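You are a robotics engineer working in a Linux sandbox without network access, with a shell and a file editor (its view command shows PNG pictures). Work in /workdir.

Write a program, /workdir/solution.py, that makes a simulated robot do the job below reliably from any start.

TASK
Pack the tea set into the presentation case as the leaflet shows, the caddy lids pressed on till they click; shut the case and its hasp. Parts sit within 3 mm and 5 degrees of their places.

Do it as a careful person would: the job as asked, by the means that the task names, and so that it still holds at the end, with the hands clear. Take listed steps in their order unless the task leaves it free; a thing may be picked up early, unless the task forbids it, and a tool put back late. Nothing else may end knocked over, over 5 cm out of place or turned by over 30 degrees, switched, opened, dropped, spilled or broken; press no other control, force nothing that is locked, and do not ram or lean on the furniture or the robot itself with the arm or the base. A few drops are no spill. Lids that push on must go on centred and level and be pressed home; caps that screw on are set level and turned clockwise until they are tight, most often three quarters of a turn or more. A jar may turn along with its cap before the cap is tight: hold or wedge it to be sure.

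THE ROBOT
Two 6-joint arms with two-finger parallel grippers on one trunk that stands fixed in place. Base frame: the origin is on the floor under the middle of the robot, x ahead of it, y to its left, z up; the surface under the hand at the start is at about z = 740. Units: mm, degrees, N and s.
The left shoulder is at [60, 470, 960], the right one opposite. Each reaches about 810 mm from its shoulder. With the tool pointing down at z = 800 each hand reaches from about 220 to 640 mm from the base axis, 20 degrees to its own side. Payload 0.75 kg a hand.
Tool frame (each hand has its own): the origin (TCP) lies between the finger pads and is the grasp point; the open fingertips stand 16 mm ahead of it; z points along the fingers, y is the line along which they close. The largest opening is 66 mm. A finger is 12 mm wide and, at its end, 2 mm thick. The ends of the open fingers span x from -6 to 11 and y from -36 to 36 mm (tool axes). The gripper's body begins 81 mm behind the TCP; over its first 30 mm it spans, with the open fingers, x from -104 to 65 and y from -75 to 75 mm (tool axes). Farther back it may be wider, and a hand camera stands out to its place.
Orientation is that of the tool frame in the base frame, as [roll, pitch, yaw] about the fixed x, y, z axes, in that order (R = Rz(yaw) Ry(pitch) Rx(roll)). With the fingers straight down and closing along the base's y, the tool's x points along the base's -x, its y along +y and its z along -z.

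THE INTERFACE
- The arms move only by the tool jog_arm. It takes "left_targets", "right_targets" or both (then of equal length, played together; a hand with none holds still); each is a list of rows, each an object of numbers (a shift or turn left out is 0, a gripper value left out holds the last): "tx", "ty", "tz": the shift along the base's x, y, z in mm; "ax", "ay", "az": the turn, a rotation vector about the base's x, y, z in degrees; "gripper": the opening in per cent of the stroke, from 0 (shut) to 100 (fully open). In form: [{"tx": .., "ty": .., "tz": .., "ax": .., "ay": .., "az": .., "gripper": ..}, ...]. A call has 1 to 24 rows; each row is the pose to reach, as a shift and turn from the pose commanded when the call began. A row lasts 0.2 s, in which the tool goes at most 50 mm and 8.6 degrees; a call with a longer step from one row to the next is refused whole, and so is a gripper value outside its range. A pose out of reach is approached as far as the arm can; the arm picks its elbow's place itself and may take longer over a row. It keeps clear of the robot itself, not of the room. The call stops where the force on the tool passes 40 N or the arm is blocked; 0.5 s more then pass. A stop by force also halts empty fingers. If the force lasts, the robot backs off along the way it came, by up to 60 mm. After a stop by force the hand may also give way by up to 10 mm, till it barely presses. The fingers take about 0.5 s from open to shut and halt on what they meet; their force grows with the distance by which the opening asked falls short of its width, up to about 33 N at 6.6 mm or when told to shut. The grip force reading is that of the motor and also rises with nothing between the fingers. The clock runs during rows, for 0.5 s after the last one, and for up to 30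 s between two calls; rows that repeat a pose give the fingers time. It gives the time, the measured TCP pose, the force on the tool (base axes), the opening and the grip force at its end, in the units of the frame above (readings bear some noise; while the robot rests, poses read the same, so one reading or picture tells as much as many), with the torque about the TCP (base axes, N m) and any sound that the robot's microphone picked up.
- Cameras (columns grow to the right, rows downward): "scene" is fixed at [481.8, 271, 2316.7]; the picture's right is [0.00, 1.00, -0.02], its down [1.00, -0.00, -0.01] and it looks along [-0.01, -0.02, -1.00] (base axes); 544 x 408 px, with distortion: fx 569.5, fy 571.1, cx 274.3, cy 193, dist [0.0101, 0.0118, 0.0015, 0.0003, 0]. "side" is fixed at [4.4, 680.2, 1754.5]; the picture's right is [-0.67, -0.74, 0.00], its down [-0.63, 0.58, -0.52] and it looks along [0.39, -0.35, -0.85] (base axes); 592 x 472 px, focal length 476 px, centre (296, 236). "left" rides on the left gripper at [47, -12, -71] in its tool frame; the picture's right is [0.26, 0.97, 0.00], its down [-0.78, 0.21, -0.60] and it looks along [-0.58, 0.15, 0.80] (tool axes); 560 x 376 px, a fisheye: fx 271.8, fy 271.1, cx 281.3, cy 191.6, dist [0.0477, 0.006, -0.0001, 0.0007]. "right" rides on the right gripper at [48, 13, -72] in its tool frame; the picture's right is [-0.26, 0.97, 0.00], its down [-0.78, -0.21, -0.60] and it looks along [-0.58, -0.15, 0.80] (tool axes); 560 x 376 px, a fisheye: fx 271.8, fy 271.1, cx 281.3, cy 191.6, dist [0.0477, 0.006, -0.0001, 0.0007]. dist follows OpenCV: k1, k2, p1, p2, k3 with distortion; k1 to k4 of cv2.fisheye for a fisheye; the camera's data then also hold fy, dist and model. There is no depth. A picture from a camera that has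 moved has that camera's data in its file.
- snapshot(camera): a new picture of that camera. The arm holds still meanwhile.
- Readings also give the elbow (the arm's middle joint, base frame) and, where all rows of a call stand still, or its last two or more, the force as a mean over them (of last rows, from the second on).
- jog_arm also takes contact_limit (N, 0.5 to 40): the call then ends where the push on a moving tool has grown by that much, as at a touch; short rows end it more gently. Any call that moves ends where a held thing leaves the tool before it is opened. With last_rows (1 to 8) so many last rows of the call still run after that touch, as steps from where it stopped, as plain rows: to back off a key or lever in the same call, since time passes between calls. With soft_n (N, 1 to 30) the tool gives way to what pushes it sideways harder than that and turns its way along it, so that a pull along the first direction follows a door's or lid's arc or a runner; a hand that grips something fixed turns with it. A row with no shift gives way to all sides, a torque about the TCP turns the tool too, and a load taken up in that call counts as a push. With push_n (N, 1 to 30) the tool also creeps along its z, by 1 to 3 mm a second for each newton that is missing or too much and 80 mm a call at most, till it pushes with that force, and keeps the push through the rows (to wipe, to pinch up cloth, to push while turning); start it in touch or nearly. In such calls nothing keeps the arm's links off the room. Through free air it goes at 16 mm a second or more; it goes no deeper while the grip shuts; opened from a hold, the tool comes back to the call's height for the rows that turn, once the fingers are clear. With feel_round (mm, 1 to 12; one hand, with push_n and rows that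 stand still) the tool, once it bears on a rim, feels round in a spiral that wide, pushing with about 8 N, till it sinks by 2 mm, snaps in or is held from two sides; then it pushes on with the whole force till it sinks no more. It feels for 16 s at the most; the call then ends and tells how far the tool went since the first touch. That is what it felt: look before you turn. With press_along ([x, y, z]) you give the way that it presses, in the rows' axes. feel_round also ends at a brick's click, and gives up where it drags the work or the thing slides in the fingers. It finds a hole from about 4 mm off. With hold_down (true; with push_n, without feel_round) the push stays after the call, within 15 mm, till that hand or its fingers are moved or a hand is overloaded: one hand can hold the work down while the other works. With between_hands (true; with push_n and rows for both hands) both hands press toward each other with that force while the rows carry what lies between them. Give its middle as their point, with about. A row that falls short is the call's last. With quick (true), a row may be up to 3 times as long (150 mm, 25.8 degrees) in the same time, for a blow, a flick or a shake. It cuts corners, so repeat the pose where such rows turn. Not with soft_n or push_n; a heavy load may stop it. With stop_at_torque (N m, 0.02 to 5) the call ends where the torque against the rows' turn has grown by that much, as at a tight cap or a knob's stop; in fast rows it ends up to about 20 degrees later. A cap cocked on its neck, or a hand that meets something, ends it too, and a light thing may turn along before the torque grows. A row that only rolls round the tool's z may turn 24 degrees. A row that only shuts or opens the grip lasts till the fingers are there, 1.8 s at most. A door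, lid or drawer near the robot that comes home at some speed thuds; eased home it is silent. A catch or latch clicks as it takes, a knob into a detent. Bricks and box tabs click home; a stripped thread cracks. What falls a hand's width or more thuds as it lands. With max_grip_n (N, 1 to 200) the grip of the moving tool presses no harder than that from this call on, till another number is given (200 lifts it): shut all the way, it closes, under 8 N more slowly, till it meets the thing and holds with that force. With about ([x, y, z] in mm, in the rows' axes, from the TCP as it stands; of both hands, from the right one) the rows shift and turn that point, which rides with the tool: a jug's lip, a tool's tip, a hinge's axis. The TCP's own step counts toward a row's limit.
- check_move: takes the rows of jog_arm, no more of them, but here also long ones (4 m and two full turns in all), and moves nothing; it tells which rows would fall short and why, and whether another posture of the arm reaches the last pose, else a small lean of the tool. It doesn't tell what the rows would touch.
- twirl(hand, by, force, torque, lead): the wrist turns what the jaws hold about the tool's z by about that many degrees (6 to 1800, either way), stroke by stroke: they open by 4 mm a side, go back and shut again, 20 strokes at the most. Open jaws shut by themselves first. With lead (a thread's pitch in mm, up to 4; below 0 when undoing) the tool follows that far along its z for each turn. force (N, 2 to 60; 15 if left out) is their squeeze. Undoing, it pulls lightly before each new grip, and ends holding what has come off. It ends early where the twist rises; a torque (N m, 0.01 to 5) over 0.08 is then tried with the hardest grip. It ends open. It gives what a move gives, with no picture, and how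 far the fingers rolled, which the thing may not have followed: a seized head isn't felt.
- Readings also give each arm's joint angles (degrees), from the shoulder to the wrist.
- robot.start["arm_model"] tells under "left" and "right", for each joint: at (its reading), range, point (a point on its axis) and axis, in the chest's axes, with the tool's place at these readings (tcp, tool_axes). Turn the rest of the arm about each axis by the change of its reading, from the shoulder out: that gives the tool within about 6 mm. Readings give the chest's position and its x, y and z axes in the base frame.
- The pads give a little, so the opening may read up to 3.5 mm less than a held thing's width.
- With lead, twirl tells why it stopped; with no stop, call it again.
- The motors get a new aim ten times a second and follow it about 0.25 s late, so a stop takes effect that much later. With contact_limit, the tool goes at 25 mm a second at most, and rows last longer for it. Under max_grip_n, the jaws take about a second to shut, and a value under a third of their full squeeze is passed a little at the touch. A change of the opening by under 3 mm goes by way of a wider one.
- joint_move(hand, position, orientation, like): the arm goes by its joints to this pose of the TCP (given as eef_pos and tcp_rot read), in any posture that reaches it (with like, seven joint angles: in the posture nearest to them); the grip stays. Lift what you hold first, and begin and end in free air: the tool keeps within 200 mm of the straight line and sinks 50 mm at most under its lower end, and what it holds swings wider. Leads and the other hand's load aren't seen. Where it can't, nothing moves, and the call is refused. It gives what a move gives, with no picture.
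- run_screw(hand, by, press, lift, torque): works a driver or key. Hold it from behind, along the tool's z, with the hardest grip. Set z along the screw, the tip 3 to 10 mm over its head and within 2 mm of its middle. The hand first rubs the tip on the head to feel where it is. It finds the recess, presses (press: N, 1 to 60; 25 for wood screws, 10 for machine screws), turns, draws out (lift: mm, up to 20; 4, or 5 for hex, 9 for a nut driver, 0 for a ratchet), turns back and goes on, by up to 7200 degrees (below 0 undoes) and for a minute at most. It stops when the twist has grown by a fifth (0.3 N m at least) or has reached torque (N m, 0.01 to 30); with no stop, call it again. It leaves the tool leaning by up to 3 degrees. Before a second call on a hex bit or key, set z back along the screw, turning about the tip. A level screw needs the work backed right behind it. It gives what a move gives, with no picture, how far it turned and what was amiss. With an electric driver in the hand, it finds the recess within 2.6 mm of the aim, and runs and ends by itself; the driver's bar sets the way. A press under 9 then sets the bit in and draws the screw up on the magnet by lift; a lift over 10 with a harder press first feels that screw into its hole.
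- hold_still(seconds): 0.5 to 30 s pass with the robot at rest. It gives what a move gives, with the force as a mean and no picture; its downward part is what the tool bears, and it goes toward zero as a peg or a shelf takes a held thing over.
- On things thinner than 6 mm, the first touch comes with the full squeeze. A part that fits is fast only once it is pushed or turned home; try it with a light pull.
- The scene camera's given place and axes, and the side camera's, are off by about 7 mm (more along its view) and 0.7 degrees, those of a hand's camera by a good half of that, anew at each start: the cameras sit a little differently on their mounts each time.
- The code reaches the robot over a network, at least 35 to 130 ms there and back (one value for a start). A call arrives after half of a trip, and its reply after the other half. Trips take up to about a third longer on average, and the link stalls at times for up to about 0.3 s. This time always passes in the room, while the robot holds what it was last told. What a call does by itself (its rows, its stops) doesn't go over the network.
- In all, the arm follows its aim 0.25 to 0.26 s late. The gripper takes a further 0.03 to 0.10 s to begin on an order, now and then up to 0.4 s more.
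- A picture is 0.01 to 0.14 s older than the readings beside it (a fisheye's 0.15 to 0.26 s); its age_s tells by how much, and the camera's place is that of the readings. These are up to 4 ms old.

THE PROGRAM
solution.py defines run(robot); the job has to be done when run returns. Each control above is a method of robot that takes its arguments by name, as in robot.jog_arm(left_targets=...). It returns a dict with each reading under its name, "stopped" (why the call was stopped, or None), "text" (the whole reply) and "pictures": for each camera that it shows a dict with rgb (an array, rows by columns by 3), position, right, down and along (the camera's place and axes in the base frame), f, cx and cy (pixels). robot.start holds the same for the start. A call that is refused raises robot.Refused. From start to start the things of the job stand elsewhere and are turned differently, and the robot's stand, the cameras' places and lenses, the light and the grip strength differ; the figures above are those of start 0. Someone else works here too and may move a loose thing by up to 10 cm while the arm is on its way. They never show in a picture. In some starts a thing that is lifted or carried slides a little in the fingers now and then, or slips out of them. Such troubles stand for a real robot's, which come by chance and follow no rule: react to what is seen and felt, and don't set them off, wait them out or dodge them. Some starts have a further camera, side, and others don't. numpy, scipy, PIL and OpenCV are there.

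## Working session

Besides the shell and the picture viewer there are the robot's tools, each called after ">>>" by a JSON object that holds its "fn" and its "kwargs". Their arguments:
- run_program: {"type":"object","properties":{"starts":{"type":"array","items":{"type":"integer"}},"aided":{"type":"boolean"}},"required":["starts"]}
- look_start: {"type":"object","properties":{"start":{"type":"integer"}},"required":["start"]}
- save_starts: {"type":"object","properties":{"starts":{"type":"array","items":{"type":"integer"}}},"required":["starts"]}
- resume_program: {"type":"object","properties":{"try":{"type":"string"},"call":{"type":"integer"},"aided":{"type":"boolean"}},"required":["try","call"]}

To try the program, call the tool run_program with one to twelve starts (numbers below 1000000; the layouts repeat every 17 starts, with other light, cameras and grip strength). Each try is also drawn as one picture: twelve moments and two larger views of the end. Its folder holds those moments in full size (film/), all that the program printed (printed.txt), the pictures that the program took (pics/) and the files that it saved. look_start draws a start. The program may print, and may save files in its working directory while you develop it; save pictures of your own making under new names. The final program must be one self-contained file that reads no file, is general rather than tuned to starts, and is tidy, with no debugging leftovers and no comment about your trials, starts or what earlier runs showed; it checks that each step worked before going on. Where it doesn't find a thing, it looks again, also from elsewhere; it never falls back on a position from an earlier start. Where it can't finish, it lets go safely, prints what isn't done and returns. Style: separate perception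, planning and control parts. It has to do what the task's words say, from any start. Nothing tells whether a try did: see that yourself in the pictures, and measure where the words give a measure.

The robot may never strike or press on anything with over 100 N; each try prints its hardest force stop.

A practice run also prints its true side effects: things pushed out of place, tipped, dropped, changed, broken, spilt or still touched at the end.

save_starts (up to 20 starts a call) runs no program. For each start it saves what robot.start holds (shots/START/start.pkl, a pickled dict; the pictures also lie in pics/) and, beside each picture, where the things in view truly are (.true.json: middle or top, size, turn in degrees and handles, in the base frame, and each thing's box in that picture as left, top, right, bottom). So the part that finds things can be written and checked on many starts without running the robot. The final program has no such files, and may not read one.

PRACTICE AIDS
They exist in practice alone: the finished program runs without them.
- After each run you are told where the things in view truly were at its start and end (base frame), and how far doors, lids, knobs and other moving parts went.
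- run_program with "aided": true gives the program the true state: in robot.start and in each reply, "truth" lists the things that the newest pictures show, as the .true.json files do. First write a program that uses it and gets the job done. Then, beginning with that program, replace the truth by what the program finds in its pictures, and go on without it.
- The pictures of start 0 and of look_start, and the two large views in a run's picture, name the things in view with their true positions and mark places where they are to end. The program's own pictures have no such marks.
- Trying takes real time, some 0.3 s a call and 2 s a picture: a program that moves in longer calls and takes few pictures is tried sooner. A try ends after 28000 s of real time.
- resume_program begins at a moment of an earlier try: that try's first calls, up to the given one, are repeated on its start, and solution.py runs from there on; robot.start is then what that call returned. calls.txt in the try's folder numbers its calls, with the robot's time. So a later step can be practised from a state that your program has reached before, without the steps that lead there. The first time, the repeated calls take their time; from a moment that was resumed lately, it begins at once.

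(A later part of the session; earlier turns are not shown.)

View /workdir/v/a.png

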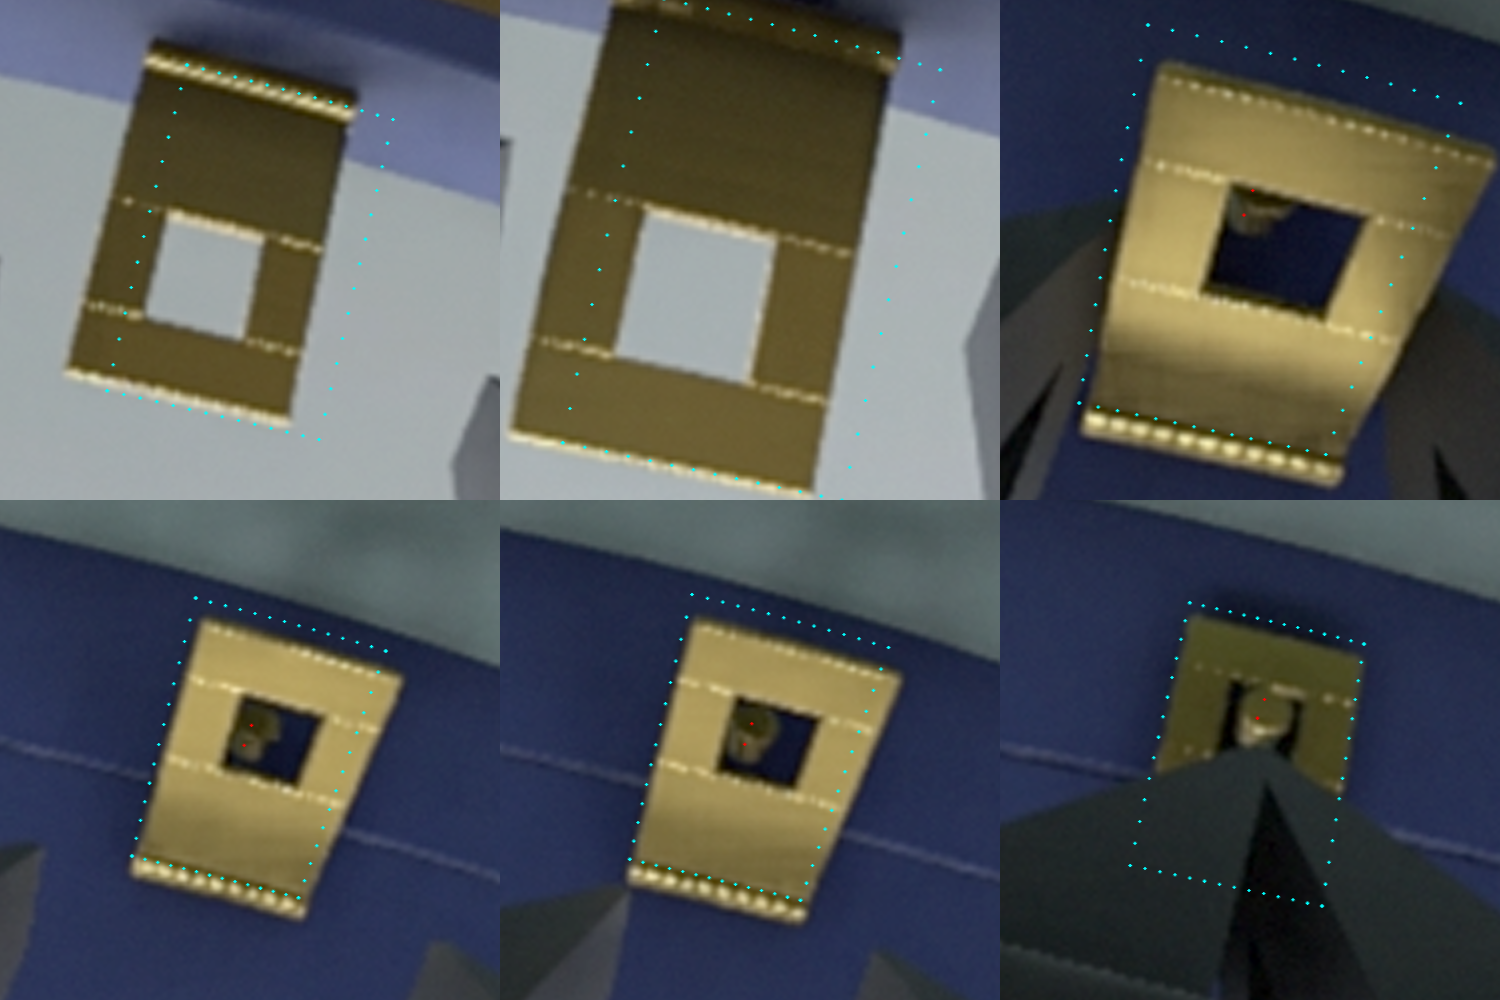

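```bash
cd /workdir && cat src/j_find.py src/l_haul.py
```

```text
# ======================================================================
# Perception: finding the parts in several views
# ======================================================================

SHAPES_OF_MATERIAL = [((BROWN,), 0.5, (SAUCER,)), ((RED, RUST), 0.01, (RED_CADDY, RED_LID)),
                      ((GREEN, OLIVE), 0.01, (GREEN_CADDY, GREEN_LID)),
                      ((GREY, DARK), 0.5, (CUP, TEAPOT, PITCHER, INFUSER, SIEVE, POT_LID))]
SURE = 0.7
SLIDING = spread(2, 2, 0.02, 0.01, 0.01, 0.01)
LYING_FLAT, LYING_TILTED = spread(8, 8, 0.05, 0.02, 0.02, 10), spread(8, 8, 2, 6, 6, 10)


class Footprints:
    """What some views show just above the ground, in the cells of a grid."""
    cell = 3.0

    def __init__(self, world, views, low, high):
        self.world, self.views = world, views
        grid = np.stack(np.meshgrid(*(np.arange(a, b, self.cell) for a, b in zip(low, high)), [0.0], indexing='ij'), -1)
        self.shape, self.points = grid.shape[:2], grid.reshape(-1, 3)
        self.points[:, 2] = world.ground(self.points) + 7.0
        self.open = world.in_work_area(self.points)
        self.pixels = [view.project(self.points) for view in views]
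        self.labels = np.array([sample(view.labels, uv, DARK, cv2.INTER_NEAREST) for view, uv in zip(views, self.pixels)])
        distances = np.array([np.linalg.norm(self.points - view.eye, axis=1) for view in views])
        self.weights = np.float32(np.clip(330.0 / distances, 0, 1) ** 2 * (distances < 520.0))
        for view, weights in zip(views, self.weights):
            weights *= view.shows(self.points) & ~world.behind_case(view.eye, self.points, 4.0)
        self.inside_case = world.over_case(self.points, 4.0)
        clutter = np.uint8(~self.open | ~self.bare() & (self.weights.sum(0) > 0)).reshape(self.shape)
        wide = cv2.morphologyEx(np.pad(clutter, 40, 'edge'), cv2.MORPH_OPEN, cv2.getStructuringElement(cv2.MORPH_ELLIPSE, (39, 39)))
        self.open &= wide[40:-40, 40:-40].ravel() == 0
        for part in world.parts:
            self.explain(part)

    def explain(self, part):
        """Leaves out the pixels that show this part."""
        for view, pixels, weights in zip(self.views, self.pixels, self.weights):
            mask = np.zeros_like(view.hidden)
            for hull in part.hulls():
                paint_hull(mask, view, hull)
            if mask.any():
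                weights *= sample(grown(mask, 2), pixels, 0, cv2.INTER_NEAREST) == 0

    def share(self, kinds, cells=slice(None)):
        return np.sum(self.weights[:, cells] * among(self.labels[:, cells], kinds), 0)

    def bare(self):
        share = np.where(self.inside_case, self.share((LINING, BAMBOO, NAVY, BOARD, DARK)), self.share((TABLE, BOARD, BAMBOO)))
        return share > 0.3 * self.weights.sum(0)

    def spots(self):
        """Gives the middles of unexplained patches, the widest first, each with the shapes that its colours allow."""
        while True:
            total = self.weights.sum(0)
            taken = np.uint8(self.open & (total > 0.2) & ~self.bare()).reshape(self.shape)
            width = cv2.distanceTransform(np.pad(taken, 1), cv2.DIST_L2, 5)[1:-1, 1:-1] * self.cell
            if width.max() < 8.5:
                return
            spot = self.points[cv2.GaussianBlur(width, (0, 0), 1.0).argmax()]
            away = np.linalg.norm((self.points - spot)[:, :2], axis=1)
            near = (away < 25.0) & (taken.ravel() > 0)
            self.open &= away > max(width.max(), 15.0)
            yield spot, [shape for kinds, least, shapes in SHAPES_OF_MATERIAL for shape in shapes
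                         if self.share(kinds, near).sum() > least * total[near].sum()]

    def scoop(self):
        """The rough pose of the longish patch that is yellower than the boards, or None."""
        yellow = np.zeros(len(self.points))
        for view, pixels, labels, weights in zip(self.views, self.pixels, self.labels, self.weights):
            level = np.log(sample(view.image, pixels) + 3)
            yellow += weights * (level[:, 1] - level[:, 2]) * among(labels, (BOARD, BAMBOO, LINING))
        yellow = yellow / (self.weights.sum(0) + 1e-3) + 0.07 * (self.points[:, 2] < TABLE_Z + 10.0)
        yellow = np.float32(np.clip(yellow - 0.33, 0, 0.12) / 0.12 * (self.open & ~self.inside_case)).reshape(self.shape)
        offsets = self.cell * np.moveaxis(np.indices((49, 49)) - 24.0, 0, -1)
        best = (0.35, None)
        for yaw in range(0, 180, 5):
            beyond = np.max(np.abs(offsets @ turn_z(yaw)[:2, :2]) - vec(SCOOP.half_length, SCOOP.radius), -1)
            inner, outer = beyond < 0, (beyond > 3) & (beyond < 12)
            merit = cv2.filter2D(yellow, -1, np.float32(inner / inner.sum() - outer / outer.sum()),
                                 borderType=cv2.BORDER_CONSTANT)
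            if merit.max() > best[0]:
                best = (merit.max(), pose(self.points[merit.argmax()] - 7.0 * UP, turn_z(yaw)))
        return best[1]


def best_sights(world, views, spot, count, but=()):
    """The views that show the spot best, each with the pixels in which something may hide it."""
    around = spot + 25.0 * np.vstack([np.eye(3), -np.eye(3)[:2], 2 * UP])
    merits = [np.mean(view.shows(around) & ~world.behind_case(view.eye, around)) ** 2 * view.scale_at(spot)
              for view in views]
    return [(views[i], world.hidden_at(views[i], spot + 10.0 * UP, but))
            for i in np.argsort(merits)[::-1][:count] if merits[i] > 0.55 * max(merits)]


def resting_poses(world, shape, spot):
    """Ways in which the shape may rest with its middle over the spot, each with the information that it holds."""
    ring = Edges.circle(spot, 30.0, ANY_CHANGE, 24)
    levels = world.ground(ring.point)

    def over_spot(R):
        return pose(spot - R @ shape.middle, R)

    for level in np.unique(levels):
        for tilt in shape.tilts:
            for yaw in range(0, 360, 30) if tilt % 180 else [0]:
                T = over_spot(turn_z(yaw) @ turn([0, tilt, 0]))
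                points = apply(T, shape.body)
                lowest = points[:, 2].min(where=points[:, 0] > min(world.middle[0] - TABLE_NEAR, spot[0] - 5.0), initial=np.inf)
                yield shifted(T, UP * (level - lowest)), LYING_TILTED if tilt % 180 else LYING_FLAT
    if np.ptp(levels):
        downhill = unit((levels.mean() - levels) @ ring.outward)
        for tilt in (12, 25):
            yield world.dropped(shape, over_spot(turn(np.cross(UP, downhill) * tilt))), LYING_TILTED


def scoop_rests(world, T):
    """Ways in which the scoop may rest about the pose T: level, or with one end on something higher."""
    level = pose(T[:3, 3], turn_z(heading(T[:3, 0])))
    poses = [world.dropped(SCOOP, level @ pose(R=turn([0, pitch, 0]))) for pitch in np.arange(-12, 12.1, 0.5)]
    lowest = min(poses, key=lambda T: T[2, 3])
    prior = LYING_FLAT if lowest[2, 2] > 0.9999 else spread(8, 8, 0.3, 0.5, 0.5, 10)
    return [(shifted(lowest, lowest[:3, 1] * side), prior) for side in (0.0, 2.5, -2.5)]


def evidence(view, hidden, edges, uv, normals):
    """How well the picture bears out each edge sample at the pixels uv (up to 1), and whether it can tell."""
    seen = sample(hidden, uv, 1, cv2.INTER_NEAREST) == 0
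    step = normals * max(1.5, 1.8 * view.scale_at(edges.point.mean(0)))
    inner, outer = np.log(sample(view.image, np.stack([uv - step, uv + step])) + 10)
    sharp = np.clip(strength(outer - inner, edges.change) / 0.3, -0.5, 1.0)
    within = np.maximum(view.holds(uv - step, edges.inside), sharp * (edges.inside >= MIRROR))
    bounds = np.maximum(within - view.holds(uv + step, edges.inside), np.where(view.lenient(edges, uv), 0.7 * sharp, -1.0))
    return seen * np.where(edges.inside > 0, bounds, sharp), seen


def contrast(shape, T, sights, shifts):
    """For each shift of the shape, roughly the share of its edges that the pictures have."""
    gain, count = np.zeros(len(shifts)), 8.0
    middle = apply(T, shape.middle)
    for view, hidden in sights:
        edges = shape.outline(apply(inverse(T), view.eye))[::2].placed(T)
        if len(edges):
            uv, normals = view.trace(edges)
            uv = uv + (view.project(middle + shifts) - view.project(middle))[:, None]
            gains, seen = evidence(view, hidden, edges, uv, normals)
            gain, count = gain + gains.sum(1), count + seen.sum(1)
    return gain / count


def aim_teapot(T, sights):
    """The teapot's pose, turned about its axis till its spout and its handle lie on those in the pictures."""
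    def merit(T):
        total = 0.0
        for view, hidden in sights:
            edges = TEAPOT.tubes(apply(inverse(T), view.eye)).placed(T)
            if len(edges):
                gains, seen = evidence(view, hidden, edges, *view.trace(edges))
                total += gains.sum() - 0.3 * seen.sum()
        return total

    return max((T @ pose(R=turn_z(angle)) for angle in np.arange(0.0, 360.0, 2.5)), key=merit)


def merit_of(shape, T, sights):
    """The share of the shape's edges that the pictures have, where each view may be a little off."""
    fits = [refine(shape.outline, [sight], T, SLIDING, (3, 2)) for sight in sights]
    return sum(fit.agreeing for fit in fits) / (sum(fit.visible for fit in fits) + 10.0)


def best_rest(shape, starts, sights):
    """The part that results from the most promising of some (pose, information) to start from."""
    def fitted(shape, T, prior):
        reaches = (7, 5, 4, 3, 2) if sights[0][0].scale_at(T[:3, 3]) > 1.3 else (4, 3, 2)
        T = refine(shape.outline, sights, T, prior, reaches).T
        return Part(shape, T, merit_of(shape, T, sights) + 0.04 * (T[2, 2] > 0.999)), prior

    part, prior = max((fitted(shape.core, *start) for start in starts), key=lambda fit: fit[0].merit)
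    return fitted(shape, aim_teapot(part.T, sights), prior)[0] if shape is TEAPOT else part


def identify(world, sights, spot, shapes):
    """For each shape that may lie at the spot, the part that best explains the views."""
    slant = np.mean([(view.eye - spot) / (view.eye - spot)[2] for view, _ in sights], 0) - UP
    grid = cube_grid(45.0, 2.5)
    grid = grid[grid[:, 2] == 0]
    parts, best_rough = {}, 0.0
    for upright in (True, False):
        guesses = {shape: [] for shape in shapes}
        for shape in shapes:
            reach = slant * 0.45 * shape.height
            along = np.clip(grid @ reach / (reach @ reach + 1e-6), -1, 1)
            shifts = grid[np.linalg.norm(grid - along[:, None] * reach, axis=1) < 13.0]
            for T, prior in resting_poses(world, shape, spot + 0.9 * reach):
                if upright == (T[2, 2] > 0.999):
                    merits = contrast(shape.core, T, sights[:3], shifts)
                    guesses[shape].append((merits.max(), shifted(T, shifts[merits.argmax()]), prior))
                    best_rough = max(best_rough, merits.max())
        for shape in shapes:
            starts = [guess[1:] for guess in sorted(guesses[shape], key=lambda guess: -guess[0])[:4]
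                      if guess[0] > max(best_rough - 0.22, 0.2)]
            if starts:
                part = best_rest(shape, starts, sights)
                parts[shape] = max(part, parts.get(shape, part), key=lambda part: part.merit)
        if any(part.merit > SURE + 0.06 for part in parts.values()):
            break
    return parts


def find_parts(world, views, low, high):
    """The parts that the set still lacks, as far as the views show them between two corners; and the spots in doubt."""
    footprints = Footprints(world, views, low, high)
    missing, spots = world.missing(), []
    for spot, shapes in footprints.spots():
        parts = identify(world, best_sights(world, views, spot, 4), spot, [shape for shape in shapes if shape in missing])
        spots.append((spot, parts))
        best = max(parts.values(), key=lambda part: part.merit, default=None)
        if best and best.merit > 0.45:
            footprints.explain(best)
    merits = np.array([[parts[shape].merit if shape in parts else 0.0 for shape in missing] for _, parts in spots])
    found, doubtful = [], dict(enumerate(spot for spot, _ in spots))
    for i, k in zip(*linear_sum_assignment(merits.reshape(len(spots), len(missing)), maximize=True)):
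        if merits[i, k] > 0.45:
            part = spots[i][1][missing[k]]
            found.append(part)
            if part.merit > max([SURE] + [other.merit + 0.04 for other in spots[i][1].values() if other is not part]):
                del doubtful[i]
    T = footprints.scoop() if SCOOP in missing else None
    if T is not None:
        found.append(best_rest(SCOOP, scoop_rests(world, T), best_sights(world, views, T[:3, 3], 3)))
    return found, [doubtful[i] for i in sorted(doubtful, key=lambda i: -merits[i].max(initial=0.0))]

# ======================================================================
# Planning: sliding the case round till it faces the robot, where the hands reach all of it
# ======================================================================

FACING_YAW, HANDY_X = -90.0, (462.0, 478.0, 494.0)
PINCH_DEPTH = 5.5


def is_handy(world):
    x, y = world.case[:2, 3]
    return (abs(wrap(heading(world.case[:3, 0]) - FACING_YAW)) < 7.0 and HANDY_X[0] - 20.0 < x < HANDY_X[-1] + 10.0
            and abs(y - world.middle[1]) < 45.0)


def stranded(rig, case):
    """The parts that the case, at that pose, would keep the hands from."""
    parts = rig.world.parts
    return [part for part in parts if case_clearance(case, part.middle[None])[0] < 130.0
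            and not LegPlanner(rig, part, parts, case).can_take()]


def case_clearance(ways, points):
    """The distances of the points from the open case, for each of an array of its poses."""
    own = (points - ways[..., None, :3, 3]) @ ways[..., :3, :3]
    return np.minimum(box_distance(own, *CASE_BOX), box_distance(apply(inverse(lid_pose(LID_OPEN)), own), *LID_BOX))


def cheapest_way(world, stations, costs, detour):
    """Of the case's ways through four stations (x, y, yaw) each, the cheapest; and the parts that are in its way.

    detour is what it costs to move a part.
    """
    ways = table_poses(np.concatenate([np.linspace(stations[:, i], stations[:, i + 1], count, axis=1)
                                       for i, count in enumerate((6, 15, 6))], 1))
    y = world.middle[1]

    def shortfall(rooms, margin):
        return np.maximum(np.minimum(margin, rooms[0, 0] - 2.0) - rooms.min(1), 0.0)

    for T in world.boards:
        edges = apply(T, board_outline(UP).point) * vec(1, 1, 0) + UP * (TABLE_Z + CASE_TOP / 2)
        costs += (shortfall(case_clearance(ways, edges[np.abs(edges[:, 1] - y) < 290.0]).min(-1), 6.0) / 7.0) ** 2
    if world.leaflet is not None:
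        corners = np.vstack([box_points(*CASE_BOX, 3), apply(lid_pose(LID_OPEN), box_points(*LID_BOX, 3))])
        corners = corners @ np.swapaxes(ways[..., :3, :3], -1, -2) + ways[..., None, :3, 3]
        costs += shortfall(leaning_board(world.leaflet).distance(corners).min(-1), 10.0) / 2.0
    blocked = {}
    for part in world.parts:
        if not part.place and abs(part.middle[1] - y) < 360.0:
            points = np.vstack(part.hulls())
            blocked[part] = shortfall(case_clearance(ways, points[::len(points) // 24 | 1]).min(-1), 14.0) > 0.0
            costs += detour * blocked[part]
    best = costs.argmin()
    corners = table_poses(stations[best])
    way = [corners[0]] + [T for a, b in zip(corners, corners[1:]) if norm(difference(a, b)) > 1.0
                          for T in between(a, b, 16.0, 6.0)]
    return np.array(way), [part for part in blocked if blocked[part][best]]


def way_round(world):
    """The way by which the case slides to a free spot, turns there and slides on; and the parts that are in it."""
    now = np.r_[world.case[:2, 3], heading(world.case[:3, 0])]
    yaw, y = now[2] + wrap(FACING_YAW - now[2]), world.middle[1]
    pivots = [now[:2]] + [(x, y + side) for x in range(446, 600, 16) for side in range(-60, 61, 10)]
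    stations = np.array([[now, [*pivot, now[2]], [*pivot, yaw], [x, y, yaw]] for pivot in pivots for x in HANDY_X])
    costs = (np.linalg.norm(np.diff(stations[..., :2], axis=1), axis=-1).sum(1) / 120.0
             + np.maximum(stations[:, 1, 0] - 520.0, 0.0) / 30.0 + np.abs(stations[:, 3, 0] - 470.0) / 25.0)
    return cheapest_way(world, stations, costs, 1.5)


def way_aside(world, part):
    """A free way by which the case slides away from a part."""
    now = np.r_[world.case[:2, 3], heading(world.case[:3, 0])]
    ends = now + disc(80.0, 10.0)
    ends = ends[(ends[:, 0] > HANDY_X[0] - 18.0) & (ends[:, 0] < max(now[0], 560.0))]
    costs = -case_clearance(table_poses(ends), part.middle[None])[:, 0] / 10.0
    return cheapest_way(world, np.stack([now + 0 * ends, ends, ends, ends], 1), costs, 100.0)[0]


def case_pinches():
    """The widths and the tool's poses at which the fingers hold the case between a saucer's well and an outer wall."""
    tip = pose(-vec(PAD_X, 0.0, 16.0))
    for outward, numbers in ((-90, (1, 2, 3, 4)), (180, (1,)), (0, (4,))):
        out, grasps = bearing(outward), []
        for number in numbers:
            x, y, radius, _ = WELLS['saucer %d' % number]
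            inner = vec(x, y, INSERT_TOP - PINCH_DEPTH) + radius * out
            width = np.abs(out[:2]) @ CASE_HALF - inner @ out
            grasps += [pose(inner + out * width / 2, tool_axes(outward + side, lean)) @ tip
                       for side in (90, -90) for lean in range(-40, 41, 10)]
        yield width, np.array(grasps)


class Haul:
    """One pull at the case: the arm, its grasp and the poses through which the case goes."""

    def __init__(self, merit, arm, width, grasp, way):
        self.merit, self.arm, self.width, self.grasp, self.way = merit, arm, width, grasp, way


def plan_haul(rig, way):
    """The pull that safely takes the case farthest along the way."""
    world, hauls = rig.world, []
    fixed = world.furniture() + world.part_solids()
    for arm in rig.arms:
        for width, grasps in case_pinches():
            worst, rolls = np.zeros(len(grasps)), arm.linkage.solve(way[0] @ grasps)[0][:, 5]
            for step, T in enumerate(way):
                base, lid = world.case_solids(T)
                others = fixed + [lid, rig.parked_hand(rig.other(arm))]
                worst = np.maximum(worst, pose_risks(arm.linkage, T @ grasps, width + OPEN_PLAY, [base], others, 10.0))
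                rolls, before = arm.linkage.solve(T @ grasps)[0][:, 5], rolls
                worst[np.abs(rolls - before) > 60.0] = np.inf
                if not np.isfinite(worst.min()):
                    break
                if step:
                    merit = step / (len(way) - 1) + 0.3 * (step == len(way) - 1) - 0.05 * worst.min() - 0.35 * (width < 40.0)
                    hauls.append(Haul(merit, arm, width, grasps[worst.argmin()], way[1:step + 1]))
    if not hauls:
        raise Trouble('no way is found to take hold of the case')
    return max(hauls, key=lambda haul: haul.merit)
```

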